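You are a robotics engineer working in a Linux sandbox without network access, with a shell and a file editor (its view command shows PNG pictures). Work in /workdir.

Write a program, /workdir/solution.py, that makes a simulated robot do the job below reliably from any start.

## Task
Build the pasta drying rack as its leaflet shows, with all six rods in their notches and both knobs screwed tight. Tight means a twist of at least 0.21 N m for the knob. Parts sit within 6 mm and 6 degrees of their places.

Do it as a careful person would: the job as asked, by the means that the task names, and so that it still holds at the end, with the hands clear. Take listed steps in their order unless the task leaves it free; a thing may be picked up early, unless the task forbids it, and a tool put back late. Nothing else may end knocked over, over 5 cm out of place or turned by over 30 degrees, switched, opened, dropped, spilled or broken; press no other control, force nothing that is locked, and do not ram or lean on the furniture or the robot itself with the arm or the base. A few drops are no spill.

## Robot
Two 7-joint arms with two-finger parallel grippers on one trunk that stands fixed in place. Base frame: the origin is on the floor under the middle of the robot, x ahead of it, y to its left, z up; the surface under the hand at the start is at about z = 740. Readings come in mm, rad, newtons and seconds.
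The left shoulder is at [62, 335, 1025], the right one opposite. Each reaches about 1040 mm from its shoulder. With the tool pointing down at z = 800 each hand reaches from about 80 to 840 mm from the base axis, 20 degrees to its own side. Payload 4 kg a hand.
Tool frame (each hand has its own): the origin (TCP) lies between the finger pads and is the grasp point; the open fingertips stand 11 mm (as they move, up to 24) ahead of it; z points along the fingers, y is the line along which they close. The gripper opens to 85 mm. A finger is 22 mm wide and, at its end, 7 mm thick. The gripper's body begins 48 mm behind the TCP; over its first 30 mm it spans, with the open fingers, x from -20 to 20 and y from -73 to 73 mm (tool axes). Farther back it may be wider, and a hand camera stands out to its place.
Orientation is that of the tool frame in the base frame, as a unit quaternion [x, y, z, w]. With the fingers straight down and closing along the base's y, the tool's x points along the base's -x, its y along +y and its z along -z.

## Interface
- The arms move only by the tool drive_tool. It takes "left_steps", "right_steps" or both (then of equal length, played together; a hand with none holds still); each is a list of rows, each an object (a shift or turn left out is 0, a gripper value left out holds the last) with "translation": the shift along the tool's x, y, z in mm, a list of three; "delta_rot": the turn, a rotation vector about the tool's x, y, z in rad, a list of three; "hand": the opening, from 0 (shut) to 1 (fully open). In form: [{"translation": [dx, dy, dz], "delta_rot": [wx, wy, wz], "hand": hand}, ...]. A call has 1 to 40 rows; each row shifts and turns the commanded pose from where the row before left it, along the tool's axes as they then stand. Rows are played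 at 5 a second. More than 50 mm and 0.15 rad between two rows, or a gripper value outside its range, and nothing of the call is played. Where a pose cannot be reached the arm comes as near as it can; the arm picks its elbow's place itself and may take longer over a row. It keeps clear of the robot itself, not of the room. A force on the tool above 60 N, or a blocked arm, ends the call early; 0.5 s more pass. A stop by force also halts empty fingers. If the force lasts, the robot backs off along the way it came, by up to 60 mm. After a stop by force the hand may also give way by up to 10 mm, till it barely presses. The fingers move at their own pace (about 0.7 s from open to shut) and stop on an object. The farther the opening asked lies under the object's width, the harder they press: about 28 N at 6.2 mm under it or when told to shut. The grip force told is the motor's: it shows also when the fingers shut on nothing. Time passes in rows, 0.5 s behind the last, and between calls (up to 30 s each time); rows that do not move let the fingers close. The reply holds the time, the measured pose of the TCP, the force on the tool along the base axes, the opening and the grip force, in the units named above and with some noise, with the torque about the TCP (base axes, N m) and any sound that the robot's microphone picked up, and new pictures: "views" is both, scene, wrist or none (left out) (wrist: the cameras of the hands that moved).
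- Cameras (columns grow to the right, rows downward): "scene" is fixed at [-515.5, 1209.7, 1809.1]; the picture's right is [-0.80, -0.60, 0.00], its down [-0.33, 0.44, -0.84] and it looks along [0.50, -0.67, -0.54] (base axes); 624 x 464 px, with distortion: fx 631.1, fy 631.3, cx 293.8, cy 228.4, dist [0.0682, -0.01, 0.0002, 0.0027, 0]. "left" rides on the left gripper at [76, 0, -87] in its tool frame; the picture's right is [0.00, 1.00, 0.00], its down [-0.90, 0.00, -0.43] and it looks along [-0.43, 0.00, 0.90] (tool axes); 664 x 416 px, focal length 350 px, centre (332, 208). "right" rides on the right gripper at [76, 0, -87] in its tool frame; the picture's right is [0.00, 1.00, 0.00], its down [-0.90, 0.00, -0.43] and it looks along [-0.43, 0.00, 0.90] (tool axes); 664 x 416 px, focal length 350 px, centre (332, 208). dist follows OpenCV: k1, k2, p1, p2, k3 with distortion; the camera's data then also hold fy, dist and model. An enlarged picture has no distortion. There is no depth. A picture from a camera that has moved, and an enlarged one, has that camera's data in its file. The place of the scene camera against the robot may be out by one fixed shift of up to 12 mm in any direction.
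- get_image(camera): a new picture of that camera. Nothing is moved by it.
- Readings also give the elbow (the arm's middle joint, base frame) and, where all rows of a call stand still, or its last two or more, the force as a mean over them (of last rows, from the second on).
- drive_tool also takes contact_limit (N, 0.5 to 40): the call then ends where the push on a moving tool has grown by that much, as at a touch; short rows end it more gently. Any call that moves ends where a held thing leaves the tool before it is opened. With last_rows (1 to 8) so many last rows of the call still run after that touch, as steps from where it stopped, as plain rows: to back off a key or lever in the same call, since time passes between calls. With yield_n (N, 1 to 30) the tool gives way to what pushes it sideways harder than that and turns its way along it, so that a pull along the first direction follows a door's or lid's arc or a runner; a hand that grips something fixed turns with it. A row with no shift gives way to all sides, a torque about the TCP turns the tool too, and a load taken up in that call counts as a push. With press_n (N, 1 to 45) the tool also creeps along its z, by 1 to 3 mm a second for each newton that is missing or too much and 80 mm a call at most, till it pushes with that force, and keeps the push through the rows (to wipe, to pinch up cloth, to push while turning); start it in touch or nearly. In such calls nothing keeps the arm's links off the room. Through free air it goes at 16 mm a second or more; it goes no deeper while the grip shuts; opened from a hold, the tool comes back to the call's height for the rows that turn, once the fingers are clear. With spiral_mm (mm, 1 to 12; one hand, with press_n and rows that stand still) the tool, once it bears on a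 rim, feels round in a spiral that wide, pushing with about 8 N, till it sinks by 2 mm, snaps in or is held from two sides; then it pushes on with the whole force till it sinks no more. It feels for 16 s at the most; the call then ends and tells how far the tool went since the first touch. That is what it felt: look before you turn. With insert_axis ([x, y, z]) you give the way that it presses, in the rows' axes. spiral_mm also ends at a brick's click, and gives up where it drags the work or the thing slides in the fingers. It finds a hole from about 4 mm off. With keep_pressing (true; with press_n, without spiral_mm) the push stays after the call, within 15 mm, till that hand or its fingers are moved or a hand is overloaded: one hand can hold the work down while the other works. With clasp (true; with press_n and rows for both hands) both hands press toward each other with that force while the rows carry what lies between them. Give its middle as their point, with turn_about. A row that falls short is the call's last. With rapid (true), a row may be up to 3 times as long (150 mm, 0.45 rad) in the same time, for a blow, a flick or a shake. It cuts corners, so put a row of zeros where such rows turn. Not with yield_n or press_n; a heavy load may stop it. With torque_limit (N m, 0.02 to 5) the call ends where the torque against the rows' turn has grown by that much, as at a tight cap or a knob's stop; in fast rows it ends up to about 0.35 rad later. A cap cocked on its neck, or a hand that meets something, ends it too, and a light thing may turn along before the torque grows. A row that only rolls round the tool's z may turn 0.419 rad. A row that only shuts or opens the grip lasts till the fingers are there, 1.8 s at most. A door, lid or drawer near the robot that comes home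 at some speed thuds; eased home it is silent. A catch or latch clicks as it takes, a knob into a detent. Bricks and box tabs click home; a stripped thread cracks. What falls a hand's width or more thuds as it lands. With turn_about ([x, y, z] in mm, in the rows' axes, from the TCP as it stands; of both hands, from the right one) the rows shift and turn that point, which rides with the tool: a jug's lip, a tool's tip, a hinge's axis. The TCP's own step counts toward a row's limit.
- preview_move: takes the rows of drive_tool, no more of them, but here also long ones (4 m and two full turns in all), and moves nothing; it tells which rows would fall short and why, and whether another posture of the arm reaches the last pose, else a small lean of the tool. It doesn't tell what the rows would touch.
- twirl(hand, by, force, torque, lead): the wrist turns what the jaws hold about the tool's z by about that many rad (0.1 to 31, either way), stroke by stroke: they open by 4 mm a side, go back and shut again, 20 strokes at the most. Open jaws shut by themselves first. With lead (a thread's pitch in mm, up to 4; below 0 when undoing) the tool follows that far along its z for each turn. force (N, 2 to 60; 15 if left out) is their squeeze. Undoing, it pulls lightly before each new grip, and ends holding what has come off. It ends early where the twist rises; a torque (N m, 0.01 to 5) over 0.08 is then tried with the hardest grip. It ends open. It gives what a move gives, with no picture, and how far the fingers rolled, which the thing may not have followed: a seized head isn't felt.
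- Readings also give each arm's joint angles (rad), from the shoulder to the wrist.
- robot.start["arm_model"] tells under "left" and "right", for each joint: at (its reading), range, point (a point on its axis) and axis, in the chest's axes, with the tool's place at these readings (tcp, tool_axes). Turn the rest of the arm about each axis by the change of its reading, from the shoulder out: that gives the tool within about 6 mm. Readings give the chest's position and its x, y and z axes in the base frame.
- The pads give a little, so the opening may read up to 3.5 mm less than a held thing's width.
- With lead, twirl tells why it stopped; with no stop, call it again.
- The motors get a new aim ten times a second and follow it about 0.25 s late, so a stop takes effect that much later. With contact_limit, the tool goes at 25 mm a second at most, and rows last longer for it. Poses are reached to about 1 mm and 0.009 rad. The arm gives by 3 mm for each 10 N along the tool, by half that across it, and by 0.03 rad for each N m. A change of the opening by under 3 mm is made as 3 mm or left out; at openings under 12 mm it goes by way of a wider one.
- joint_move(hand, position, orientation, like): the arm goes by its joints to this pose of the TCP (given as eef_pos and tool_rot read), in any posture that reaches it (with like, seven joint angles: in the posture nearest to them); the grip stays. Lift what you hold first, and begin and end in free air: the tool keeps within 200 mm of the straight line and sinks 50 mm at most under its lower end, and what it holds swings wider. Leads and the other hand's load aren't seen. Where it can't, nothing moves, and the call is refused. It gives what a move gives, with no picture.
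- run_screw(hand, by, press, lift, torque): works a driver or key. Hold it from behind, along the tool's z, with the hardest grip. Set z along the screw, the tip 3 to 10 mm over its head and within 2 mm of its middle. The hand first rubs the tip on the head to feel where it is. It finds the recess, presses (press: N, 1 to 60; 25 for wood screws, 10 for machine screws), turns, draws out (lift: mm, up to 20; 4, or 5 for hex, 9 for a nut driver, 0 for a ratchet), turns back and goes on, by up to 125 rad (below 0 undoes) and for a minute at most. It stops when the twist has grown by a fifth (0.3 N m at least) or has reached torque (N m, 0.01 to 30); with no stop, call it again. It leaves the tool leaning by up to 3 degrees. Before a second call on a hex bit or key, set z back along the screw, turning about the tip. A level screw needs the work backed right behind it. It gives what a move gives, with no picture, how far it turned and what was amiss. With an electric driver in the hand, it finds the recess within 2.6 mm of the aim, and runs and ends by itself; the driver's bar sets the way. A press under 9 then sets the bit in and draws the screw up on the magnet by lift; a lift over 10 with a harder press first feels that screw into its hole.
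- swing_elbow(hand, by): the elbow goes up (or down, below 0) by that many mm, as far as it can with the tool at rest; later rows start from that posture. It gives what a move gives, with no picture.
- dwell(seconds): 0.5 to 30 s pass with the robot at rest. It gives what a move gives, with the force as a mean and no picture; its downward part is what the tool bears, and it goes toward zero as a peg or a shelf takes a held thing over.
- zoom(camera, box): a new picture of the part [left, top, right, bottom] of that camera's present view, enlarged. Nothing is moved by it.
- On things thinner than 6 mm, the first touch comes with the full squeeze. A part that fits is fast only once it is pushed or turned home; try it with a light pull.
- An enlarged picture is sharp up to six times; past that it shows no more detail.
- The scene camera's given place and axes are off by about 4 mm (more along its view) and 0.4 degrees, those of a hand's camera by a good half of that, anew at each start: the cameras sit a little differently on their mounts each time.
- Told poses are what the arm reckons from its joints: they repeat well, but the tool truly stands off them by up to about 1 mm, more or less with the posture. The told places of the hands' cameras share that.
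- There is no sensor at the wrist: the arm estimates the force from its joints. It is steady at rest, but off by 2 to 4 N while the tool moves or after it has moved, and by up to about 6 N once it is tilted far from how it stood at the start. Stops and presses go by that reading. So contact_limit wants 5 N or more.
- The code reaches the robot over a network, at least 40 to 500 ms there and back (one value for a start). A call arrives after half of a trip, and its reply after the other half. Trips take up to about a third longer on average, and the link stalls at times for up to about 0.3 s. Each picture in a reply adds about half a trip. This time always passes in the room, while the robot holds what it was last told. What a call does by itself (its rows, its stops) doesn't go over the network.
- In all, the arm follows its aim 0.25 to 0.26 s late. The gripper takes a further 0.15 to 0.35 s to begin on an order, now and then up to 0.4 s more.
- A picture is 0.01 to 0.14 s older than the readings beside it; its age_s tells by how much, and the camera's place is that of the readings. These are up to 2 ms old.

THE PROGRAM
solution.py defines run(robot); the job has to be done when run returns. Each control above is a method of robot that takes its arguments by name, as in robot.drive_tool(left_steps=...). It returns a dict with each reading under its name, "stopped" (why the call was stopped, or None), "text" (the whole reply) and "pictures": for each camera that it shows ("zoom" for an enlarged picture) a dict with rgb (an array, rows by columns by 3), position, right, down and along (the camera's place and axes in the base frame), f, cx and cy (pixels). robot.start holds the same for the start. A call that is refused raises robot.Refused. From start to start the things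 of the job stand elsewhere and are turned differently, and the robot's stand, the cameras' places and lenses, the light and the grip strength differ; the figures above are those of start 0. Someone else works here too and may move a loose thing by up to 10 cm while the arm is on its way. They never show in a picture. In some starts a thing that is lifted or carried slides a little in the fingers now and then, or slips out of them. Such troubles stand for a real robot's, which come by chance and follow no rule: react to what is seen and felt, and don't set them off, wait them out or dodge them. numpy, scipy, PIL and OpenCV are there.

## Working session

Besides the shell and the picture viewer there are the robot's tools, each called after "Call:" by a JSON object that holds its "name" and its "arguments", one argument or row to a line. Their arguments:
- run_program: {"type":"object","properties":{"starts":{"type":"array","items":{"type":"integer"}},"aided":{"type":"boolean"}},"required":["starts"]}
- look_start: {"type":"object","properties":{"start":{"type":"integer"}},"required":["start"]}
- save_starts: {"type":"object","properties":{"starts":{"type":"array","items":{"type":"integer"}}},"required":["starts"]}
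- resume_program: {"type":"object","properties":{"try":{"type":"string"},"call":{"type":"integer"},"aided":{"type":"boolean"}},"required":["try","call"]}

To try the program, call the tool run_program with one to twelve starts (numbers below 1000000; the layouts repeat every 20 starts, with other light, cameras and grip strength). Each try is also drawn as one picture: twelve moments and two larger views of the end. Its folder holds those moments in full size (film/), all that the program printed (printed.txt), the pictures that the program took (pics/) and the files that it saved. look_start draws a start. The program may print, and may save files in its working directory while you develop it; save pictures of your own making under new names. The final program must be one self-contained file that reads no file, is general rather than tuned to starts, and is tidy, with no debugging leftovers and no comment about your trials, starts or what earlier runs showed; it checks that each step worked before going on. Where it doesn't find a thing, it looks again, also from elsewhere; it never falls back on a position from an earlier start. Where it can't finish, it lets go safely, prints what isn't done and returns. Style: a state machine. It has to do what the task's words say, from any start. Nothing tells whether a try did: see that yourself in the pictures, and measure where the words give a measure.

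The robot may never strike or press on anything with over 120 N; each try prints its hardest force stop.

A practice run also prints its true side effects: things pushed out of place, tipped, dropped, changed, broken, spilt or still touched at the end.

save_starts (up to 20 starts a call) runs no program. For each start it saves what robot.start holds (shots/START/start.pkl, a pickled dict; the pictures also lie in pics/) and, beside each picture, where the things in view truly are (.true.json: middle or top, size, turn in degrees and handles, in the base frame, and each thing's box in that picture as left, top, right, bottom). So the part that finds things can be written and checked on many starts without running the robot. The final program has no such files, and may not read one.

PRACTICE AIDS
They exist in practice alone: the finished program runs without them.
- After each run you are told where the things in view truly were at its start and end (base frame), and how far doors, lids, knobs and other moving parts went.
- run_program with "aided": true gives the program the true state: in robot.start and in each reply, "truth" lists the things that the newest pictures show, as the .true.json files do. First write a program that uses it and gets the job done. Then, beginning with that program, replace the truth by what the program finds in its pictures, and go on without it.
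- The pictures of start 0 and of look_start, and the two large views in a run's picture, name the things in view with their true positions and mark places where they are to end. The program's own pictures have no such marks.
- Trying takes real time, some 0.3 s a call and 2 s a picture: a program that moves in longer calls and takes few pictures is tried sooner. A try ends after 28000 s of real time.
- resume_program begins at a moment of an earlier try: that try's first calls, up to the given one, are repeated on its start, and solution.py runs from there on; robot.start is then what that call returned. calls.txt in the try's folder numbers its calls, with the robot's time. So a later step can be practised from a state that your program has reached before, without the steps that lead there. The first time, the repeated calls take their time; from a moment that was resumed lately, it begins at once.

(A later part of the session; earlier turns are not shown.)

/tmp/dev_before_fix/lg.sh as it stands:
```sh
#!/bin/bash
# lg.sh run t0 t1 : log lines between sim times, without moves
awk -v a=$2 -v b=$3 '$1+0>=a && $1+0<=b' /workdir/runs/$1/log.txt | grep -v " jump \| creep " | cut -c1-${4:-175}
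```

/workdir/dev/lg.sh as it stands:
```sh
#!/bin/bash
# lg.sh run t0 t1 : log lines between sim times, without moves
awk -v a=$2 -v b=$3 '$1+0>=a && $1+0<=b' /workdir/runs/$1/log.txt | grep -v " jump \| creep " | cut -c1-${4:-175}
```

Call:
{"name": "run_program", "arguments": {
  "starts": [68,69,70,71,72,73,74,75,77,78,80,86],
  "aided": true
}}

```text
start 68: the program ran to its end; ended at 973 s after 440 calls; force stops 0; side effects: rack post0 on the floor; picture: runs/023_start68/film.png
truly, at the start (base frame, mm): rack base middle [394.0, 158.0, 767.0], turned 26.0 degrees; post middle [446.0, 355.0, 764.0], turned 90.0 degrees; notched arm middle [449.0, 485.0, 761.0], turned -90.0 degrees; keeper strip middle [507.0, -155.0, 763.0], turned -180.0 degrees; post middle [446.0, 417.0, 764.0], turned 90.0 degrees; notched arm middle [449.0, 549.0, 761.0], turned -90.0 degrees; keeper strip middle [552.0, -155.0, 763.0], turned -180.0 degrees; rod middle [278.0, -155.0, 764.0], turned -90.0 degrees; rod middle [315.0, -155.0, 764.0], turned -90.0 degrees; rod middle [352.0, -155.0, 764.0], turned -90.0 degrees; rod middle [389.0, -155.0, 764.0], turned -90.0 degrees; rod middle [426.0, -155.0, 764.0], turned -90.0 degrees; rod middle [463.0, -155.0, 764.0], turned -90.0 degrees; knob middle [258.0, 333.0, 760.0], turned 37.0 degrees; knob middle [266.0, 430.0, 760.0], turned 126.0 degrees; rod board middle [419.0, -155.0, 753.0], turned -90.0 degrees
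truly, at the end (base frame, mm): rack base middle [394.0, 158.0, 767.0], turned 26.0 degrees; post middle [233.0, 166.0, 38.0], turned -150.0 degrees; notched arm middle [449.0, 485.0, 761.0], turned -90.0 degrees; keeper strip middle [507.0, -155.0, 763.0], turned -180.0 degrees; post middle [497.0, 208.0, 870.0], turned 26.0 degrees; notched arm middle [449.0, 549.0, 761.0], turned -90.0 degrees; keeper strip middle [552.0, -155.0, 763.0], turned -180.0 degrees; rod middle [278.0, -155.0, 764.0], turned -90.0 degrees; rod middle [315.0, -155.0, 764.0], turned -90.0 degrees; rod middle [352.0, -155.0, 764.0], turned -90.0 degrees; rod middle [389.0, -155.0, 764.0], turned -90.0 degrees; rod middle [426.0, -155.0, 764.0], turned -90.0 degrees; rod middle [463.0, -155.0, 764.0], turned -90.0 degrees; knob middle [258.0, 333.0, 760.0], turned 37.0 degrees; knob middle [266.0, 430.0, 760.0], turned 126.0 degrees
368 CHOOSE: no post is in sight that can be gripped and brought to its place
442 CHOOSE: no post is in sight that can be gripped and brought to its place
541 CHOOSE: no post is in sight that can be gripped and brought to its place
636 CHOOSE: no post is in sight that can be gripped and brought to its place
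737 CHOOSE: no post is in sight that can be gripped and brought to its place
832 CHOOSE: no post is in sight that can be gripped and brought to its place
933 CHOOSE: no post is in sight that can be gripped and brought to its place
973 Not done: post (1), notched arm (2), rod (6), keeper strip (2), knob (2)

start 69: the program ran to its end; ended at 2366 s after 1041 calls; force stops 0; side effects: none; picture: runs/023_start69/film.png
truly, at the start (base frame, mm): rack base middle [399.0, 81.0, 767.0], turned -166.0 degrees; post middle [446.0, 305.0, 764.0], turned 90.0 degrees; notched arm middle [449.0, 435.0, 761.0], turned -90.0 degrees; keeper strip middle [484.0, -207.0, 763.0], turned 179.0 degrees; post middle [446.0, 367.0, 764.0], turned 90.0 degrees; notched arm middle [459.0, 547.0, 759.0], turned 72.0 degrees; keeper strip middle [529.0, -207.0, 763.0], turned 179.0 degrees; rod middle [255.0, -205.0, 764.0], turned -91.0 degrees; rod middle [292.0, -205.0, 764.0], turned -91.0 degrees; rod middle [329.0, -205.0, 764.0], turned -91.0 degrees; rod middle [366.0, -206.0, 764.0], turned -91.0 degrees; rod middle [403.0, -206.0, 764.0], turned -91.0 degrees; rod middle [440.0, -207.0, 764.0], turned -91.0 degrees; knob middle [256.0, 500.0, 760.0], turned -132.0 degrees; knob middle [296.0, 251.0, 755.0], turned 3.0 degrees; pasta rack leaflet middle [694.0, 46.0, 873.0], turned -87.0 degrees
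truly, at the end (base frame, mm): rack base middle [399.0, 81.0, 767.0], turned -166.0 degrees; post middle [511.0, 109.0, 870.0], turned 14.0 degrees; notched arm middle [287.0, 54.0, 949.0], turned 16.0 degrees; keeper strip middle [287.0, 54.0, 965.0], turned 15.0 degrees; post middle [287.0, 54.0, 870.0], turned -165.0 degrees; notched arm middle [511.0, 109.0, 949.0], turned -166.0 degrees; keeper strip middle [511.0, 109.0, 965.0], turned -166.0 degrees; rod middle [375.0, 175.0, 953.0], turned 14.0 degrees; rod middle [423.0, -11.0, 953.0], turned 14.0 degrees; rod middle [405.0, 54.0, 953.0], turned 14.0 degrees; rod middle [414.0, 22.0, 953.0], turned 14.0 degrees; rod middle [382.0, 142.0, 953.0], turned 14.0 degrees; rod middle [391.0, 109.0, 953.0], turned -166.0 degrees; knob middle [511.0, 109.0, 980.0], turned 171.0 degrees; knob middle [287.0, 54.0, 980.0], turned -99.0 degrees
229 PICK: the fingers met something on their way to the post
2366 The rack is built and both knobs are tight.

start 70: the program ran to its end; ended at 1992 s after 1020 calls; force stops 0; side effects: none; picture: runs/023_start70/film.png
truly, at the start (base frame, mm): rack base middle [436.0, 167.0, 767.0], turned -93.0 degrees; post middle [441.0, 373.0, 764.0], turned 93.0 degrees; notched arm middle [438.0, 503.0, 761.0], turned -87.0 degrees; keeper strip middle [498.0, -154.0, 763.0], turned 180.0 degrees; post middle [438.0, 435.0, 764.0], turned 93.0 degrees; notched arm middle [360.0, 591.0, 761.0], turned -84.0 degrees; keeper strip middle [543.0, -154.0, 763.0], turned 180.0 degrees; rod middle [269.0, -152.0, 764.0], turned -90.0 degrees; rod middle [306.0, -152.0, 764.0], turned -90.0 degrees; rod middle [343.0, -153.0, 764.0], turned -90.0 degrees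; rod middle [380.0, -153.0, 764.0], turned -90.0 degrees; rod middle [417.0, -153.0, 764.0], turned -90.0 degrees; rod middle [454.0, -153.0, 764.0], turned -90.0 degrees; knob middle [270.0, 508.0, 760.0], turned -82.0 degrees; knob middle [292.0, 317.0, 755.0], turned -170.0 degrees; pasta rack leaflet middle [728.0, 121.0, 873.0], turned -81.0 degrees
truly, at the end (base frame, mm): rack base middle [436.0, 167.0, 767.0], turned -93.0 degrees; post middle [442.0, 282.0, 870.0], turned -92.0 degrees; notched arm middle [431.0, 52.0, 949.0], turned 88.0 degrees; keeper strip middle [431.0, 52.0, 965.0], turned -92.0 degrees; post middle [431.0, 52.0, 870.0], turned 87.0 degrees; notched arm middle [442.0, 282.0, 949.0], turned -91.0 degrees; keeper strip middle [442.0, 282.0, 965.0], turned 89.0 degrees; rod middle [499.0, 166.0, 953.0], turned 87.0 degrees; rod middle [375.0, 169.0, 953.0], turned 87.0 degrees; rod middle [465.0, 167.0, 953.0], turned 87.0 degrees; rod middle [533.0, 165.0, 953.0], turned 87.0 degrees; rod middle [341.0, 170.0, 953.0], turned 87.0 degrees; rod middle [409.0, 169.0, 953.0], turned -93.0 degrees; knob middle [431.0, 52.0, 980.0], turned 111.0 degrees; knob middle [442.0, 282.0, 980.0], turned 112.0 degrees
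302 ALIGN: the post has slid too far in the fingers
1992 The rack is built and both knobs are tight.

start 71: the program ran to its end; ended at 1666 s after 943 calls; force stops 0; side effects: none; picture: runs/023_start71/film.png
truly, at the start (base frame, mm): rack base middle [392.0, 199.0, 767.0], turned -13.0 degrees; post middle [443.0, 367.0, 764.0], turned 90.0 degrees; notched arm middle [447.0, 497.0, 761.0], turned -90.0 degrees; keeper strip middle [488.0, -187.0, 763.0], turned -180.0 degrees; post middle [444.0, 429.0, 764.0], turned 90.0 degrees; notched arm middle [447.0, 561.0, 761.0], turned -90.0 degrees; keeper strip middle [533.0, -187.0, 763.0], turned -180.0 degrees; rod middle [259.0, -189.0, 764.0], turned -90.0 degrees; rod middle [296.0, -189.0, 764.0], turned -90.0 degrees; rod middle [333.0, -188.0, 764.0], turned -90.0 degrees; rod middle [370.0, -188.0, 764.0], turned -90.0 degrees; rod middle [407.0, -188.0, 764.0], turned -90.0 degrees; rod middle [444.0, -188.0, 764.0], turned -90.0 degrees; knob middle [231.0, 520.0, 755.0], turned 80.0 degrees; knob middle [253.0, 414.0, 760.0], turned 7.0 degrees; pasta rack leaflet middle [738.0, 128.0, 873.0], turned -77.0 degrees
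truly, at the end (base frame, mm): rack base middle [392.0, 200.0, 767.0], turned -13.0 degrees; post middle [280.0, 225.0, 870.0], turned 168.0 degrees; notched arm middle [280.0, 225.0, 949.0], turned -11.0 degrees; keeper strip middle [504.0, 174.0, 965.0], turned 168.0 degrees; post middle [504.0, 174.0, 870.0], turned 167.0 degrees; notched arm middle [504.0, 174.0, 949.0], turned 168.0 degrees; keeper strip middle [280.0, 225.0, 965.0], turned 169.0 degrees; rod middle [397.0, 227.0, 953.0], turned -13.0 degrees; rod middle [385.0, 173.0, 953.0], turned -13.0 degrees; rod middle [404.0, 260.0, 953.0], turned -13.0 degrees; rod middle [372.0, 106.0, 953.0], turned -13.0 degrees; rod middle [412.0, 294.0, 953.0], turned -13.0 degrees; rod middle [379.0, 139.0, 953.0], turned -13.0 degrees; knob middle [280.0, 225.0, 980.0], turned -80.0 degrees; knob middle [504.0, 174.0, 980.0], turned -81.0 degrees
1666 The rack is built and both knobs are tight.

start 72: the program ran to its end; ended at 2200 s after 1060 calls; force stops 0; side effects: none; picture: runs/023_start72/film.png
truly, at the start (base frame, mm): rack base middle [413.0, 86.0, 767.0], turned -97.0 degrees; post middle [446.0, 305.0, 764.0], turned 90.0 degrees; notched arm middle [449.0, 435.0, 761.0], turned -90.0 degrees; keeper strip middle [505.0, -214.0, 763.0], turned -180.0 degrees; post middle [446.0, 367.0, 764.0], turned 90.0 degrees; notched arm middle [380.0, 546.0, 759.0], turned -75.0 degrees; keeper strip middle [550.0, -213.0, 763.0], turned -180.0 degrees; rod middle [276.0, -215.0, 764.0], turned -90.0 degrees; rod middle [313.0, -215.0, 764.0], turned -90.0 degrees; rod middle [350.0, -215.0, 764.0], turned -90.0 degrees; rod middle [387.0, -214.0, 764.0], turned -90.0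 degrees; rod middle [424.0, -214.0, 764.0], turned -90.0 degrees; rod middle [461.0, -214.0, 764.0], turned -90.0 degrees; knob middle [228.0, 422.0, 755.0], turned 103.0 degrees; knob middle [301.0, 298.0, 760.0], turned -95.0 degrees; pasta rack leaflet middle [733.0, 62.0, 873.0], turned -95.0 degrees
truly, at the end (base frame, mm): rack base middle [413.0, 86.0, 767.0], turned -97.0 degrees; post middle [400.0, -28.0, 870.0], turned 83.0 degrees; notched arm middle [400.0, -28.0, 949.0], turned 84.0 degrees; keeper strip middle [400.0, -28.0, 965.0], turned 84.0 degrees; post middle [426.0, 201.0, 870.0], turned 84.0 degrees; notched arm middle [426.0, 201.0, 949.0], turned -95.0 degrees; keeper strip middle [426.0, 201.0, 965.0], turned 85.0 degrees; rod middle [318.0, 96.0, 953.0], turned -97.0 degrees; rod middle [508.0, 76.0, 953.0], turned -97.0 degrees; rod middle [441.0, 85.0, 953.0], turned 83.0 degrees; rod middle [475.0, 80.0, 953.0], turned -97.0 degrees; rod middle [351.0, 93.0, 953.0], turned -97.0 degrees; rod middle [385.0, 90.0, 953.0], turned 83.0 degrees; knob middle [426.0, 201.0, 980.0], turned 106.0 degrees; knob middle [400.0, -28.0, 980.0], turned -74.0 degrees
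213 PICK: the fingers met something on their way to the post
2199 The rack is built and both knobs are tight.

start 73: the program ran to its end; ended at 3613 s after 3017 calls; force stops 0; side effects: none; picture: runs/023_start73/film.png
truly, at the start (base frame, mm): rack base middle [404.0, 86.0, 767.0], turned -110.0 degrees; post middle [437.0, 329.0, 764.0], turned 92.0 degrees; notched arm middle [436.0, 459.0, 761.0], turned -88.0 degrees; keeper strip middle [495.0, -244.0, 763.0], turned 175.0 degrees; post middle [435.0, 391.0, 764.0], turned 92.0 degrees; notched arm middle [433.0, 523.0, 761.0], turned -88.0 degrees; keeper strip middle [540.0, -249.0, 763.0], turned 175.0 degrees; rod middle [267.0, -223.0, 764.0], turned -95.0 degrees; rod middle [304.0, -226.0, 764.0], turned -95.0 degrees; rod middle [341.0, -230.0, 764.0], turned -95.0 degrees; rod middle [378.0, -233.0, 764.0], turned -95.0 degrees; rod middle [414.0, -237.0, 764.0], turned -95.0 degrees; rod middle [451.0, -240.0, 764.0], turned -95.0 degrees; knob middle [280.0, 521.0, 760.0], turned -60.0 degrees; knob middle [257.0, 402.0, 760.0], turned 136.0 degrees; rod board middle [408.0, -236.0, 753.0], turned -95.0 degrees
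truly, at the end (base frame, mm): rack base middle [404.0, 86.0, 767.0], turned -110.0 degrees; post middle [444.0, 194.0, 870.0], turned -110.0 degrees; notched arm middle [364.0, -22.0, 949.0], turned 70.0 degrees; keeper strip middle [495.0, -244.0, 763.0], turned 175.0 degrees; post middle [364.0, -22.0, 870.0], turned 70.0 degrees; notched arm middle [444.0, 194.0, 949.0], turned -110.0 degrees; keeper strip middle [539.0, -249.0, 763.0], turned 175.0 degrees; rod middle [462.0, 63.0, 953.0], turned 70.0 degrees; rod middle [494.0, 51.0, 953.0], turned 70.0 degrees; rod middle [313.0, 115.0, 959.0], turned 70.0 degrees; rod middle [345.0, 106.0, 953.0], turned 70.0 degrees; rod middle [431.0, 78.0, 953.0], turned 70.0 degrees; rod middle [377.0, 95.0, 953.0], turned 70.0 degrees; knob middle [280.0, 521.0, 760.0], turned -60.0 degrees; knob middle [257.0, 402.0, 760.0], turned 136.0 degrees
269 ALIGN: the post slipped out of the left hand
457 PICK: the notched arm slipped out of the left hand
1041 PICK: the rod slipped out of the left hand
1544 INSERT: the rod doesn't go in
1896 INSERT: the rod doesn't go in
2221 INSERT: the rod doesn't go in
2570 INSERT: the rod doesn't go in
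2920 INSERT: the rod doesn't go in
3257 INSERT: the rod doesn't go in
3593 INSERT: the rod doesn't go in
3613 Not done: rod (5), keeper strip (2), knob (2)

start 74: the program ran to its end; ended at 1699 s after 910 calls; force stops 0; side effects: none; picture: runs/023_start74/film.png
truly, at the start (base frame, mm): rack base middle [378.0, 98.0, 767.0], turned -178.0 degrees; post middle [422.0, 343.0, 764.0], turned 89.0 degrees; notched arm middle [375.0, 469.0, 761.0], turned -80.0 degrees; keeper strip middle [491.0, -177.0, 763.0], turned 177.0 degrees; post middle [424.0, 405.0, 764.0], turned 89.0 degrees; notched arm middle [430.0, 537.0, 761.0], turned -91.0 degrees; keeper strip middle [536.0, -179.0, 763.0], turned 177.0 degrees; rod middle [262.0, -166.0, 764.0], turned -93.0 degrees; rod middle [299.0, -168.0, 764.0], turned -93.0 degrees; rod middle [336.0, -170.0, 764.0], turned -93.0 degrees; rod middle [373.0, -172.0, 764.0], turned -93.0 degrees; rod middle [410.0, -173.0, 764.0], turned -93.0 degrees; rod middle [447.0, -175.0, 764.0], turned -93.0 degrees; knob middle [280.0, 319.0, 760.0], turned -5.0 degrees; knob middle [261.0, 560.0, 760.0], turned -79.0 degrees; rod board middle [403.0, -173.0, 753.0], turned -93.0 degrees
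truly, at the end (base frame, mm): rack base middle [379.0, 99.0, 767.0], turned -178.0 degrees; post middle [264.0, 94.0, 870.0], turned -178.0 degrees; notched arm middle [264.0, 94.0, 949.0], turned 3.0 degrees; keeper strip middle [264.0, 94.0, 965.0], turned -177.0 degrees; post middle [494.0, 104.0, 870.0], turned 3.0 degrees; notched arm middle [494.0, 104.0, 949.0], turned -176.0 degrees; keeper strip middle [493.0, 104.0, 965.0], turned 3.0 degrees; rod middle [383.0, 37.0, 953.0], turned -178.0 degrees; rod middle [378.0, 127.0, 953.0], turned 2.0 degrees; rod middle [377.0, 161.0, 953.0], turned 2.0 degrees; rod middle [386.0, 3.0, 953.0], turned -178.0 degrees; rod middle [374.0, 195.0, 953.0], turned -177.0 degrees; rod middle [381.0, 71.0, 953.0], turned -178.0 degrees; knob middle [264.0, 94.0, 980.0], turned -21.0 degrees; knob middle [494.0, 104.0, 980.0], turned 161.0 degrees
1699 The rack is built and both knobs are tight.

start 75: the program ran to its end; ended at 1847 s after 921 calls; force stops 0; side effects: none; picture: runs/023_start75/film.png
truly, at the start (base frame, mm): rack base middle [395.0, 171.0, 767.0], turned -16.0 degrees; post middle [446.0, 355.0, 764.0], turned 90.0 degrees; notched arm middle [449.0, 485.0, 761.0], turned -90.0 degrees; keeper strip middle [492.0, -157.0, 763.0], turned -176.0 degrees; post middle [446.0, 417.0, 764.0], turned 90.0 degrees; notched arm middle [449.0, 549.0, 761.0], turned -90.0 degrees; keeper strip middle [537.0, -154.0, 763.0], turned -176.0 degrees; rod middle [263.0, -171.0, 764.0], turned -86.0 degrees; rod middle [300.0, -169.0, 764.0], turned -86.0 degrees; rod middle [337.0, -166.0, 764.0], turned -86.0 degrees; rod middle [374.0, -164.0, 764.0], turned -86.0 degrees;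 rod middle [411.0, -162.0, 764.0], turned -86.0 degrees; rod middle [448.0, -160.0, 764.0], turned -86.0 degrees; knob middle [301.0, 550.0, 760.0], turned -45.0 degrees; knob middle [290.0, 461.0, 760.0], turned -149.0 degrees; pasta rack leaflet middle [738.0, 151.0, 873.0], turned -98.0 degrees
truly, at the end (base frame, mm): rack base middle [395.0, 170.0, 767.0], turned -17.0 degrees; post middle [505.0, 138.0, 870.0], turned 164.0 degrees; notched arm middle [284.0, 203.0, 949.0], turned -14.0 degrees; keeper strip middle [505.0, 138.0, 965.0], turned -15.0 degrees; post middle [284.0, 203.0, 870.0], turned 164.0 degrees; notched arm middle [505.0, 138.0, 949.0], turned 165.0 degrees; keeper strip middle [284.0, 203.0, 965.0], turned -15.0 degrees; rod middle [378.0, 111.0, 953.0], turned -17.0 degrees; rod middle [401.0, 198.0, 953.0], turned -17.0 degrees; rod middle [411.0, 230.0, 953.0], turned -17.0 degrees; rod middle [370.0, 78.0, 953.0], turned -17.0 degrees; rod middle [421.0, 263.0, 953.0], turned -17.0 degrees; rod middle [387.0, 144.0, 953.0], turned 163.0 degrees; knob middle [505.0, 138.0, 980.0], turned 141.0 degrees; knob middle [284.0, 203.0, 980.0], turned 141.0 degrees
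1847 The rack is built and both knobs are tight.

start 77: the program ran to its end; ended at 1907 s after 1031 calls; force stops 0; side effects: none; picture: runs/023_start77/film.png
truly, at the start (base frame, mm): rack base middle [411.0, 36.0, 767.0], turned -92.0 degrees; post middle [440.0, 248.0, 764.0], turned 93.0 degrees; notched arm middle [436.0, 378.0, 761.0], turned -87.0 degrees; keeper strip middle [507.0, -255.0, 763.0], turned -180.0 degrees; post middle [436.0, 310.0, 764.0], turned 93.0 degrees; notched arm middle [445.0, 474.0, 761.0], turned -101.0 degrees; keeper strip middle [552.0, -255.0, 763.0], turned -180.0 degrees; rod middle [278.0, -255.0, 764.0], turned -90.0 degrees; rod middle [315.0, -255.0, 764.0], turned -90.0 degrees; rod middle [352.0, -255.0, 764.0], turned -90.0 degrees; rod middle [389.0, -255.0, 764.0], turned -90.0 degrees; rod middle [426.0, -255.0, 764.0], turned -90.0 degrees; rod middle [463.0, -255.0, 764.0], turned -90.0 degrees; knob middle [282.0, 367.0, 760.0], turned -41.0 degrees; knob middle [282.0, 449.0, 760.0], turned 143.0 degrees; rod board middle [419.0, -255.0, 753.0], turned -90.0 degrees
truly, at the end (base frame, mm): rack base middle [411.0, 36.0, 767.0], turned -92.0 degrees; post middle [407.0, -79.0, 870.0], turned 88.0 degrees; notched arm middle [415.0, 151.0, 949.0], turned -90.0 degrees; keeper strip middle [407.0, -79.0, 965.0], turned -91.0 degrees; post middle [415.0, 151.0, 870.0], turned -91.0 degrees; notched arm middle [407.0, -79.0, 949.0], turned 89.0 degrees; keeper strip middle [415.0, 151.0, 965.0], turned 90.0 degrees; rod middle [384.0, 38.0, 953.0], turned 88.0 degrees; rod middle [474.0, 35.0, 953.0], turned 88.0 degrees; rod middle [350.0, 38.0, 953.0], turned -92.0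 degrees; rod middle [508.0, 33.0, 953.0], turned 88.0 degrees; rod middle [316.0, 38.0, 953.0], turned -92.0 degrees; rod middle [440.0, 37.0, 953.0], turned 88.0 degrees; knob middle [407.0, -79.0, 980.0], turned -71.0 degrees; knob middle [415.0, 151.0, 980.0], turned -24.0 degrees
1067 APPROACH: the knob is not where it was
1524 CHOOSE: no knob is in sight that can be gripped and brought to its place
1907 The rack is built and both knobs are tight.

start 78: the program ran to its end; ended at 1797 s after 944 calls; force stops 0; side effects: none; picture: runs/023_start78/film.png
truly, at the start (base frame, mm): rack base middle [478.0, 165.0, 767.0], turned 0.0 degrees; post middle [546.0, 305.0, 764.0], turned 90.0 degrees; notched arm middle [428.0, 426.0, 761.0], turned 87.0 degrees; keeper strip middle [616.0, -270.0, 763.0], turned 180.0 degrees; post middle [546.0, 367.0, 764.0], turned 90.0 degrees; notched arm middle [549.0, 499.0, 761.0], turned -90.0 degrees; keeper strip middle [661.0, -270.0, 763.0], turned 180.0 degrees; rod middle [387.0, -268.0, 764.0], turned -90.0 degrees; rod middle [424.0, -268.0, 764.0], turned -90.0 degrees; rod middle [461.0, -268.0, 764.0], turned -90.0 degrees; rod middle [498.0, -268.0, 764.0], turned -90.0 degrees; rod middle [535.0, -269.0, 764.0], turned -90.0 degrees; rod middle [572.0, -269.0, 764.0], turned -90.0 degrees; knob middle [332.0, 492.0, 755.0], turned -84.0 degrees; knob middle [371.0, 296.0, 760.0], turned -150.0 degrees; rod board middle [528.0, -269.0, 753.0], turned -90.0 degrees
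truly, at the end (base frame, mm): rack base middle [477.0, 165.0, 767.0], turned 1.0 degrees; post middle [592.0, 166.0, 870.0], turned 0.0 degrees; notched arm middle [362.0, 164.0, 949.0], turned 2.0 degrees; keeper strip middle [362.0, 164.0, 965.0], turned -178.0 degrees; post middle [362.0, 164.0, 870.0], turned -179.0 degrees; notched arm middle [592.0, 166.0, 949.0], turned -178.0 degrees; keeper strip middle [592.0, 166.0, 965.0], turned 2.0 degrees; rod middle [475.0, 193.0, 953.0], turned 1.0 degrees; rod middle [477.0, 137.0, 953.0], turned 1.0 degrees; rod middle [480.0, 103.0, 953.0], turned 1.0 degrees; rod middle [474.0, 227.0, 953.0], turned -179.0 degrees; rod middle [475.0, 261.0, 953.0], turned 1.0 degrees; rod middle [479.0, 69.0, 953.0], turned -179.0 degrees; knob middle [362.0, 164.0, 980.0], turned -22.0 degrees; knob middle [592.0, 166.0, 980.0], turned -23.0 degrees
1797 The rack is built and both knobs are tight.

start 80: the program ran to its end; ended at 1953 s after 983 calls; force stops 0; side effects: none; picture: runs/023_start80/film.png
truly, at the start (base frame, mm): rack base middle [403.0, 39.0, 767.0], turned -166.0 degrees; post middle [446.0, 255.0, 764.0], turned 90.0 degrees; notched arm middle [449.0, 385.0, 761.0], turned -90.0 degrees; keeper strip middle [497.0, -256.0, 763.0], turned 177.0 degrees; post middle [446.0, 317.0, 764.0], turned 90.0 degrees; notched arm middle [435.0, 463.0, 761.0], turned 71.0 degrees; keeper strip middle [542.0, -258.0, 763.0], turned 177.0 degrees; rod middle [268.0, -246.0, 764.0], turned -93.0 degrees; rod middle [305.0, -247.0, 764.0], turned -93.0 degrees; rod middle [342.0, -249.0, 764.0], turned -93.0 degrees; rod middle [379.0, -251.0, 764.0], turned -93.0 degrees; rod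 middle [416.0, -253.0, 764.0], turned -93.0 degrees; rod middle [453.0, -254.0, 764.0], turned -93.0 degrees; knob middle [265.0, 431.0, 760.0], turned -77.0 degrees; knob middle [245.0, 215.0, 752.0], turned 122.0 degrees; rod board middle [409.0, -252.0, 753.0], turned -93.0 degrees
truly, at the end (base frame, mm): rack base middle [398.0, 33.0, 767.0], turned -165.0 degrees; post middle [509.0, 62.0, 870.0], turned 15.0 degrees; notched arm middle [287.0, 5.0, 949.0], turned 15.0 degrees; keeper strip middle [287.0, 5.0, 965.0], turned -165.0 degrees; post middle [287.0, 5.0, 870.0], turned -166.0 degrees; notched arm middle [509.0, 62.0, 949.0], turned -164.0 degrees; keeper strip middle [509.0, 62.0, 965.0], turned 15.0 degrees; rod middle [421.0, -60.0, 953.0], turned -166.0 degrees; rod middle [372.0, 126.0, 953.0], turned -165.0 degrees; rod middle [381.0, 93.0, 953.0], turned -165.0 degrees; rod middle [413.0, -27.0, 953.0], turned -166.0 degrees; rod middle [405.0, 7.0, 953.0], turned -166.0 degrees; rod middle [390.0, 61.0, 953.0], turned -166.0 degrees; knob middle [508.0, 62.0, 980.0], turned 173.0 degrees; knob middle [287.0, 5.0, 980.0], turned 126.0 degrees
380 CHECK: the base is not where it was
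1953 The rack is built and both knobs are tight.

start 86: the program ran to its end; ended at 1711 s after 916 calls; force stops 0; side effects: none; picture: runs/023_start86/film.png
truly, at the start (base frame, mm): rack base middle [456.0, 164.0, 767.0], turned 29.0 degrees; post middle [496.0, 355.0, 764.0], turned 90.0 degrees; notched arm middle [499.0, 485.0, 761.0], turned -90.0 degrees; keeper strip middle [548.0, -167.0, 763.0], turned 177.0 degrees; post middle [496.0, 417.0, 764.0], turned 90.0 degrees; notched arm middle [503.0, 588.0, 761.0], turned -120.0 degrees; keeper strip middle [593.0, -169.0, 763.0], turned 177.0 degrees; rod middle [319.0, -155.0, 764.0], turned -93.0 degrees; rod middle [356.0, -157.0, 764.0], turned -93.0 degrees; rod middle [393.0, -159.0, 764.0], turned -93.0 degrees; rod middle [430.0, -161.0, 764.0], turned -93.0 degrees; rod middle [467.0, -163.0, 764.0], turned -93.0 degrees; rod middle [504.0, -164.0, 764.0], turned -93.0 degrees; knob middle [305.0, 606.0, 755.0], turned 8.0 degrees; knob middle [347.0, 483.0, 760.0], turned -34.0 degrees; rod board middle [460.0, -162.0, 753.0], turned -93.0 degrees
truly, at the end (base frame, mm): rack base middle [450.0, 165.0, 767.0], turned 31.0 degrees; post middle [352.0, 105.0, 870.0], turned -148.0 degrees; notched arm middle [352.0, 105.0, 949.0], turned 33.0 degrees; keeper strip middle [352.0, 105.0, 965.0], turned 33.0 degrees; post middle [548.0, 225.0, 870.0], turned 31.0 degrees; notched arm middle [548.0, 225.0, 949.0], turned -148.0 degrees; keeper strip middle [548.0, 225.0, 965.0], turned -148.0 degrees; rod middle [400.0, 247.0, 953.0], turned 31.0 degrees; rod middle [501.0, 84.0, 953.0], turned -149.0 degrees; rod middle [464.0, 141.0, 953.0], turned -149.0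 degrees; rod middle [435.0, 189.0, 953.0], turned 31.0 degrees; rod middle [483.0, 113.0, 953.0], turned 31.0 degrees; rod middle [417.0, 218.0, 953.0], turned 31.0 degrees; knob middle [352.0, 105.0, 980.0], turned 8.0 degrees; knob middle [548.0, 225.0, 980.0], turned -38.0 degrees
1710 The rack is built and both knobs are tight.
```

```bash
cd /workdir
dev/lg.sh 023_start68 130 300 | cut -c1-190
```

```text
 134.7 calibrated right 5 [0.67 -0.68 0.97 -0.11 -0.05 0.07] [394.6, 158.1, 793.8] [25.8, 0.0, 0.0]
 134.7    best post [1, 2, 3, 4, 5, 6, 7] [289.7, 109.1, 871.5] [24.5, -0.6, -1.8] d [-0.76 1.54 1.46 -1.80 -0.55 -1.33] sup 0.18 len 858
 134.7    best post [1, 2, 3, 4, 5, 6, 7] [501.4, 207.8, 866.8] [24.9, 2.0, 0.6] d [2.81 -1.78 -3.23 0.60 2.02 -0.91] sup 0.14 len 1744
 134.7 FOUND 56s 0 built; 0 trays; base [394.6, 158.1, 794.0] [25.8, 0.0, 0.0]
 134.7       post [446.9, 355.2, 762.9] [89.9, -0.1, 90.0] err 1
 134.7       post [447.1, 417.3, 762.9] [89.9, 0.1, 90.0] err 2
 134.7       rod [352.7, -154.2, 764.0] [-180.0, 1.4, 90.4] err 1
 134.7       rod [389.8, -154.0, 764.7] [-180.0, -5.7, 90.4] err 1
 134.7       rod [278.8, -154.2, 764.5] [-179.9, -8.5, 90.0] err 1
 134.7       rod [426.8, -154.0, 764.9] [-180.0, -2.3, 90.3] err 2
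 134.7       rod [315.7, -154.0, 764.4] [-179.9, -2.9, 90.6] err 1
 134.7       rod [463.9, -154.2, 765.0] [179.9, 1.2, 90.3] err 2
 134.7       notched arm [450.1, 485.4, 759.9] [-90.1, 0.2, 0.0] err 2
 134.7       notched arm [450.0, 549.6, 760.2] [-90.1, 0.0, -0.1] err 1
 134.7       keeper strip [507.9, -154.9, 762.5] [-0.1, -2.6, -0.1] err 1
 134.7       keeper strip [552.8, -154.9, 762.9] [-0.1, -1.8, 0.0] err 1
 134.7       knob [258.5, 333.5, 761.5] [0.0, 0.0, 0.0] err 2
 134.7       knob [267.1, 430.9, 762.9] [0.0, 0.0, 0.0] err 3
 134.7    best board [1, 2, 3, 4, 5, 6, 7] [418.9, -154.6, 749.2] [-0.1, -0.1, 0.2] d [-3.14 -0.56 -0.83 0.21 -0.08 -0.14] sup 0.71 len 7355
 134.7    best board [1, 2, 3, 4, 5, 6, 7] [419.7, 455.4, 747.4] [-0.0, -0.2, -0.2] d [1.69 -0.58 -2.58 -0.22 -0.21 -0.02] sup 0.74 len 7014
 134.7 STATE choose call 59
 134.7 STATE approach call 59 post left tilt 40/50 [447.1, 417.3, 762.9] [89.9, 0.1, 90.0] -> [498.1, 208.2, 870.0] [25.8, 0.0, 0.0]
 179.3    best post [16, 17] [446.5, 416.9, 762.4] [90.0, 0.1, 90.0] d [-0.40 -0.51 -0.54 -0.01 0.09 -0.01] sup 0.95 len 485
 179.3    best post [16, 17] [446.5, 416.9, 762.3] [90.0, 0.1, 90.0] d [0.00 -0.03 0.01 0.04 -0.00 -0.06] sup 0.95 len 485
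 179.3    best post [16, 17] [446.8, 354.9, 763.1] [90.0, 0.4, 89.9] d [-0.24 0.22 -0.09 -0.08 0.09 -0.44] sup 0.89 len 627
 179.3    best post [16, 17] [446.8, 355.0, 763.1] [90.0, 0.3, 89.9] d [0.03 0.05 0.00 -0.03 0.02 -0.34] sup 0.89 len 627
 179.3    best arm [16, 17] [449.4, 484.8, 760.0] [-90.1, -1.7, 0.1] d [0.67 -0.74 0.03 0.05 -1.82 -0.02] sup 0.89 len 837
 179.3    best arm [16, 17] [449.3, 484.9, 759.9] [-90.1, -1.0, 0.1] d [-0.11 -0.02 -0.07 0.02 -1.03 0.02] sup 0.89 len 792
 179.3 STATE pick call 69
 184.5   descended [[0.03, -0.13, -0.69]] dt 2.6
 186.2   guarded left left [ 0.4 -0.   0.1] F [ 1.2 -2.8  2.9]
 192.5    fit post* [18] [-29.5, -0.3, -6.2] [90.1, -0.1, -130.2] d [-0.26 0.05 -0.03 0.10 0.07 0.03] sup 0.91 len 150
 192.5    fit post* [18] [-30.2, -0.2, -6.6] [90.1, -0.1, -129.5] d [-0.25 -0.04 0.75 0.83 0.07 0.03] sup 0.93 len 150
 192.5    fit post* [18] [-31.5, -0.3, -5.3] [90.1, -0.1, -128.2] d [-0.28 -1.82 0.90 2.12 0.05 0.03] sup 0.92 len 151
 192.5 STATE align call 80
 202.8    fit post* [19] [-29.5, -0.4, -6.0] [90.1, -0.1, -130.3] d [-0.13 -0.07 -0.14 -0.10 0.02 0.02] sup 0.93 len 179
 202.8    fit post* [19] [-28.9, -0.3, -5.3] [90.0, -0.2, -131.0] d [-0.08 -0.24 -1.05 -0.76 0.06 0.01] sup 0.95 len 182
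 202.8    fit post* [19] [-27.7, -0.3, -6.1] [90.0, -0.2, -132.1] d [-0.08 1.14 -1.44 -1.89 0.07 0.01] sup 0.95 len 185
 206.2    fit post* [20] [-29.5, -0.4, -6.0] [90.1, -0.1, -130.4] d [-0.02 -0.04 -0.07 -0.06 -0.04 0.01] sup 0.91 len 179
 206.2    fit post* [20] [-28.9, -0.4, -5.4] [90.1, -0.1, -131.0] d [-0.04 -0.10 -0.82 -0.66 -0.02 0.01] sup 0.93 len 178
 206.2    fit post* [20] [-28.0, -0.4, -6.0] [90.1, -0.1, -131.8] d [-0.03 0.95 -1.10 -1.51 -0.02 0.01] sup 0.94 len 186
 206.2    fit base [20] [394.4, 158.8, 794.0] [25.9, -0.1, 0.0] d [0.18 0.63 0.01 0.04 -0.05 0.06] sup 0.95 len 518
 208.4    fit post* [21] [-29.4, -0.4, -5.9] [90.1, -0.1, -130.3] d [0.03 0.01 -0.08 0.02 -0.02 -0.01] sup 0.89 len 179
 208.4    fit post* [21] [-29.5, -0.4, -6.0] [90.1, -0.1, -130.2] d [0.04 0.02 0.04 0.12 -0.01 -0.01] sup 0.89 len 179
 208.4    fit post* [21] [-29.4, -0.4, -6.0] [90.1, -0.1, -130.3] d [0.04 0.08 0.04 0.08 -0.01 -0.01] sup 0.90 len 170
 208.4    fit base [20, 21] [394.7, 157.7, 793.4] [26.0, -0.1, 0.1] d [-0.27 -1.09 -0.60 0.08 -0.10 0.12] sup 0.94 len 910
 209.6 STATE insert call 93
 215.2   descended [[0.23, -0.34, 0.52]] dt 5.6
 219.5    STOP left stopped in row 17 (left hand): the force on the tool changed by as much as was asked; the commanded pose now lies on the row's line, as far along as t
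 219.5   guarded left left [ 0.3 -0.5  2.1] F [ 0.1 -1.   4.5]
 220.6    fit post* [22] [-29.4, -0.4, -5.9] [90.1, -0.1, -130.3] d [0.01 0.00 0.00 0.00 0.04 -0.00] sup 0.82 len 91
 220.6    fit post* [22] [-29.3, -0.4, -6.0] [90.1, -0.1, -130.4] d [0.01 0.08 -0.00 -0.10 0.04 -0.00] sup 0.88 len 74
 220.6    fit post* [22] [-28.7, -0.4, -6.8] [90.1, -0.1, -131.4] d [-0.00 1.10 0.03 -1.10 0.03 0.00] sup 0.84 len 94
 223.4 STATE check call 105
 227.0 ## misfit check post [0.6 0.1] [498.2 207.4 869.7] ([497.0, 208.0, 870.0], 26.0, 0)
 227.0    best post [23, 24] [498.1, 207.7, 869.7] [26.1, -0.3, 0.5] d [0.05 0.33 -0.00 0.36 -0.17 0.00] sup 0.93 len 438
 227.0    fit base [23, 24] [394.4, 157.7, 793.2] [25.7, -0.0, 0.1] d [-0.24 0.14 -0.82 0.07 -0.03 -0.34] sup 0.85 len 1132
 227.0 ## misfit check post [0.6 0.7] [498.1 207.7 869.7] ([497.0, 208.0, 870.0], 26.0, 0)
 227.0 STATE choose call 110
 227.0 STATE approach call 110 post left tilt 39/50 [446.8, 355.0, 763.1] [90.0, 0.3, 89.9] -> [290.8, 107.8, 869.1] [-154.3, 0.0, -0.1]
 239.2    best post [25, 26] [447.0, 355.0, 762.9] [89.8, 0.2, 90.3] d [-0.01 -0.28 0.17 0.38 -0.18 0.13] sup 0.92 len 481
 239.2    best post [25, 26] [447.0, 355.0, 762.7] [89.8, 0.2, 90.4] d [0.00 -0.12 0.02 0.11 -0.01 -0.15] sup 0.92 len 481
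 239.2 STATE pick call 118
 247.3   descended [[-0.14, -0.2, -0.62]] dt 6.0
 249.1   guarded left left [-0.1  0.2 -0.2] F [ 2.4 -2.6  1.9]
 255.1    fit post* [27] [-29.3, -0.0, -5.7] [89.9, -0.1, -129.7] d [-0.05 0.05 -0.39 0.10 -0.25 0.01] sup 0.90 len 150
 255.1    fit post* [27] [-29.8, -0.0, -5.8] [89.9, -0.1, -129.1] d [-0.04 -0.25 0.04 0.69 -0.25 0.01] sup 0.91 len 150
 255.1    fit post* [27] [-31.1, -0.1, -4.5] [89.9, -0.1, -127.7] d [-0.07 -2.05 0.22 2.01 -0.26 0.02] sup 0.92 len 151
 255.1 STATE align call 133
 270.9    fit post* [28] [-29.2, -0.3, -5.6] [89.9, -0.1, -129.7] d [-0.28 -0.00 -0.18 -0.01 -0.05 0.03] sup 0.75 len 179
 270.9    fit post* [28] [-27.8, 0.1, -2.2] [90.0, -0.1, -131.3] d [0.18 -1.73 -3.42 -1.68 -0.01 -0.02] sup 0.89 len 156
 270.9    fit post* [28] [-31.4, -0.3, 4.6] [90.1, 0.0, -128.0] d [-0.20 -9.23 -4.98 1.61 -0.18 0.03] sup 0.93 len 149
 274.1    fit post* [29] [-28.0, 0.3, -2.3] [89.9, -0.2, -131.4] d [0.13 -0.04 0.22 -0.06 0.08 -0.04] sup 0.89 len 156
 274.1    fit post* [29] [-27.6, 0.3, -1.5] [89.9, -0.3, -131.9] d [0.14 -0.40 -0.61 -0.54 0.13 -0.04] sup 0.87 len 156
 274.1    fit post* [29] [-28.1, 0.2, -0.2] [89.9, -0.2, -131.4] d [0.07 -1.71 -1.02 -0.02 0.10 -0.03] sup 0.86 len 155
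 274.1    fit base [29] [394.7, 157.6, 793.4] [25.6, -0.1, -0.0] d [0.18 -0.21 -0.64 -0.00 -0.12 -0.07] sup 0.90 len 519
 276.2    fit post* [30] [-28.0, 0.3, -2.3] [89.9, -0.3, -131.5] d [0.06 -0.03 -0.03 -0.06 0.08 -0.02] sup 0.92 len 156
 276.2    fit post* [30] [-27.2, 0.3, -1.3] [89.8, -0.3, -132.3] d [0.06 -0.25 -1.25 -0.89 0.13 -0.02] sup 0.93 len 155
 276.2    fit post* [30] [-24.9, 0.4, -2.8] [89.8, -0.4, -134.4] d [0.11 2.42 -1.98 -2.99 0.17 -0.03] sup 0.95 len 160
 276.2    fit base [29, 30] [394.6, 157.5, 793.5] [25.6, -0.1, -0.0] d [-0.09 -0.04 -0.53 -0.00 -0.12 0.02] sup 0.91 len 910
 277.3 STATE insert call 147
 286.2   descended [[0.45, 0.22, -0.18]] dt 8.9
 287.9    STOP left stopped in row 5 (left hand): the force on the tool changed by as much as was asked; the commanded pose now lies on the row's line, as far along as th
 287.9   guarded left left [-0.2  0.2 35.1] F [ 1.5 -3.6  1.1]
 289.0    fit post* [31] [-28.0, 0.3, -2.3] [90.0, -0.2, -131.4] d [-0.05 0.02 0.00 0.02 -0.12 0.01] sup 0.94 len 126
 289.0    fit post* [31] [-27.9, 0.3, -2.4] [90.0, -0.2, -131.3] d [-0.05 0.14 0.00 0.17 -0.13 0.01] sup 0.94 len 126
 289.0    fit post* [31] [-27.9, 0.3, -2.4] [90.0, -0.2, -131.3] d [-0.05 0.16 -0.00 0.19 -0.13 0.01] sup 0.94 len 126
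```

```bash
cd /workdir; grep "STATE\|##\|FOUND\|guarded" runs/023_start73/log.txt | awk '$1>930 && $1<1700' | cut -c1-190
```

```text
 939.3 STATE insert call 613
 950.1   guarded left left [ 0.  -0.3  1.6] F [1.  0.6 4.1]
 953.9 STATE check call 629
 957.5 ## misfit check rod [0.6 0.3] [345.9 106.8 953.8] ([346.0, 106.0, 953.0], 70.0, 11)
 957.5 ## misfit check rod [0.9 0.2] [346.1 106.2 954.3] ([346.0, 106.0, 953.0], 70.0, 11)
 957.5 STATE choose call 634
 957.5 STATE approach call 634 rod left tilt 0/0 [302.5, -227.4, 764.1] [174.4, 0.0, 90.0] -> [494.4, 51.8, 953.4] [-20.5, 0.0, 90.0]
 970.1 STATE pick call 642
 976.1   guarded left left [-0.5  0.1 -0.6] F [1.6 0.  0.4]
 982.2 STATE align call 653
1000.5 STATE insert call 666
1008.5   guarded left left [0.3 0.2 1.4] F [ 1.9 -0.6  3.4]
1012.7 STATE check call 678
1016.1 ## misfit check rod [0.8 0.3] [494.1  52.2 952.7] ([493.0, 52.0, 953.0], 70.0, 11)
1016.1 ## misfit check rod [0.3 0.8] [493.6  52.2 953.5] ([493.0, 52.0, 953.0], 70.0, 11)
1016.1 STATE choose call 683
1016.1 STATE approach call 683 rod left tilt 0/0 [339.1, -230.8, 765.6] [174.5, 0.0, 90.0] -> [313.5, 119.4, 954.1] [-20.7, 0.0, 90.0]
1029.7 STATE pick call 691
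1035.7   guarded left left [ 0.9 -0.  -0.3] F [ 2.3  0.4 -0.2]
1040.6 ## PICK: the rod slipped out of the left hand
1040.6 STATE recover call 700
1044.6 STATE survey call 704
1109.6 FOUND 32s 9 built; 2 trays; base [403.6, 85.8, 794.0] [69.6, 0.0, 0.0]
1109.6 STATE choose call 741
1109.6 STATE approach call 741 rod left tilt 0/0 [340.3, -228.5, 767.8] [174.4, -0.0, 89.5] -> [313.6, 119.2, 954.0] [-20.4, 0.0, 90.0]
1152.7 STATE pick call 750
1158.6   guarded left left [-0.1  0.2 -0.8] F [1.8 0.3 0.2]
1164.5 STATE align call 761
1183.2 STATE insert call 774
1194.3   guarded left left [0.3 0.3 0.3] F [ 0.6 -0.3  3.3]
1198.2 STATE check call 790
1201.6 ## misfit check rod [1.8 0.2] [314.5 119.1 951.7] ([314.0, 118.0, 953.0], 69.0, 11)
1201.6 ## misfit check rod [0.8 0.2] [314.  118.6 953.7] ([314.0, 118.0, 953.0], 69.0, 11)
1201.6 STATE choose call 795
1201.6 STATE review call 795
1212.5 ## misfit review rod [7.1 0.4] [428.8  77.5 960.2] ([431.0, 77.0, 953.0], 70.0, 11)
1212.5 ## misfit review rod [7.  1.2] [376.1  92.6 960. ] ([378.0, 95.0, 953.0], 70.0, 11)
1212.5 ## misfit review rod [6.7 0.6] [459.4  64.2 959.7] ([462.0, 64.0, 953.0], 70.0, 11)
1212.5 ## misfit review rod [5.8 0.2] [346.1 107.3 959.3] ([346.0, 106.0, 953.0], 70.0, 11)
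1212.5 ## misfit review rod [8.1 0.2] [490.   52.6 960.7] ([494.0, 52.0, 953.0], 70.0, 11)
1212.5 ## misfit review rod [8.6 1. ] [314.8 118.  961.9] ([314.0, 118.0, 953.0], 69.0, 11)
1212.5 STATE choose call 803
1301.0 ## misfit choose rod [11.4  0.1] [434.1  85.8 952.5] ([431.0, 77.0, 953.0], 70.0, 11)
1301.0 ## misfit choose rod [0.6 0.3] [377.9  94.3 953.3] ([378.0, 95.0, 953.0], 70.0, 11)
1301.0 STATE choose call 863
1301.0 ## misfit choose rod [11.4  0.1] [434.1  85.8 952.5] ([431.0, 77.0, 953.0], 70.0, 11)
1301.0 STATE approach call 863 rod right tilt 0/0 [313.5, 117.7, 952.6] [-20.7, 0.0, 89.8] -> [430.2, 75.2, 953.6] [-20.6, 0.0, 90.0]
1322.2 STATE pick call 874
1328.0   guarded right left [0.4 0.4 0. ] F [-1.1 -0.3  0.9]
1333.9 STATE align call 885
1344.0 STATE insert call 896
1354.3   guarded right left [ 1.5  0.1 13.2] F [-1.1 -1.3  1.9]
1367.0   guarded right left [ 0.4  0.4 13.1] F [-0.3 -1.9  2.1]
1379.6   guarded right left [ 1.3  0.2 13.1] F [ 0.  -1.6  1.8]
1392.0   guarded right left [ 0.5  0.2 12.9] F [0.7 0.2 1.1]
1404.5   guarded right left [ 1.4  0.4 13. ] F [-0.7  0.   3.1]
1408.0 STATE align call 972
1418.0 STATE insert call 983
1425.4   guarded right left [ 0.7 -0.  12.7] F [ 0.6 -0.4  2.4]
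1437.8   guarded right left [ 0.2 -0.5 12.8] F [-0.2 -0.5  2.2]
1451.0   guarded right left [ 1.3  0.1 12.7] F [-1.5 -0.5  2.6]
1463.8   guarded right left [ 0.4 -0.  12.4] F [ 0.4 -0.6  1.6]
1476.5   guarded right left [ 0.4 -0.3 12.6] F [2.2 0.  2.2]
1483.4   guarded right left [ 0.4  0.7 12.8] F [ 0.6 -0.7  1.6]
1493.1   guarded right left [ 0.9  0.2 12.5] F [-0.2 -0.8  1.2]
1502.7   guarded right left [ 0.5  0.2 12.8] F [-0.4 -0.5  1.3]
1515.2   guarded right left [ 0.6  0.3 12.5] F [ 0.4 -0.1  1.7]
1528.0   guarded right left [-0.2  0.2 12.4] F [-1.3 -0.6  2.3]
1540.8   guarded right left [ 0.1  0.  12.3] F [1.  0.  1.1]
1544.3 ## INSERT: the rod doesn't go in
1544.3 STATE recover call 1129
1546.4 STATE lay_down call 1131
1556.5   guarded right left [-0.7 -0.9  0.6] F [-1.3  0.2  3.8]
1560.4 STATE choose call 1140
1560.4 STATE survey call 1140
1617.7 FOUND 40s 5 built; 2 trays; base [403.6, 85.8, 794.0] [69.5, 0.0, 0.0]
1617.7 STATE choose call 1174
1617.7 ## misfit choose rod [11.3  1.5] [434.2  86.1 951.4] ([431.0, 77.0, 953.0], 70.0, 11)
1617.7 STATE approach call 1174 rod right tilt 0/0 [317.3, 129.2, 953.3] [-20.7, -0.0, 90.7] -> [429.8, 76.0, 954.0] [-20.5, -0.0, 90.0]
1664.3 STATE pick call 1184
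1673.1   guarded right left [-0.2 -0.5 -1.1] F [ 0.6 -0.9  0.5]
1679.4 STATE align call 1199
1689.8 STATE insert call 1210
```

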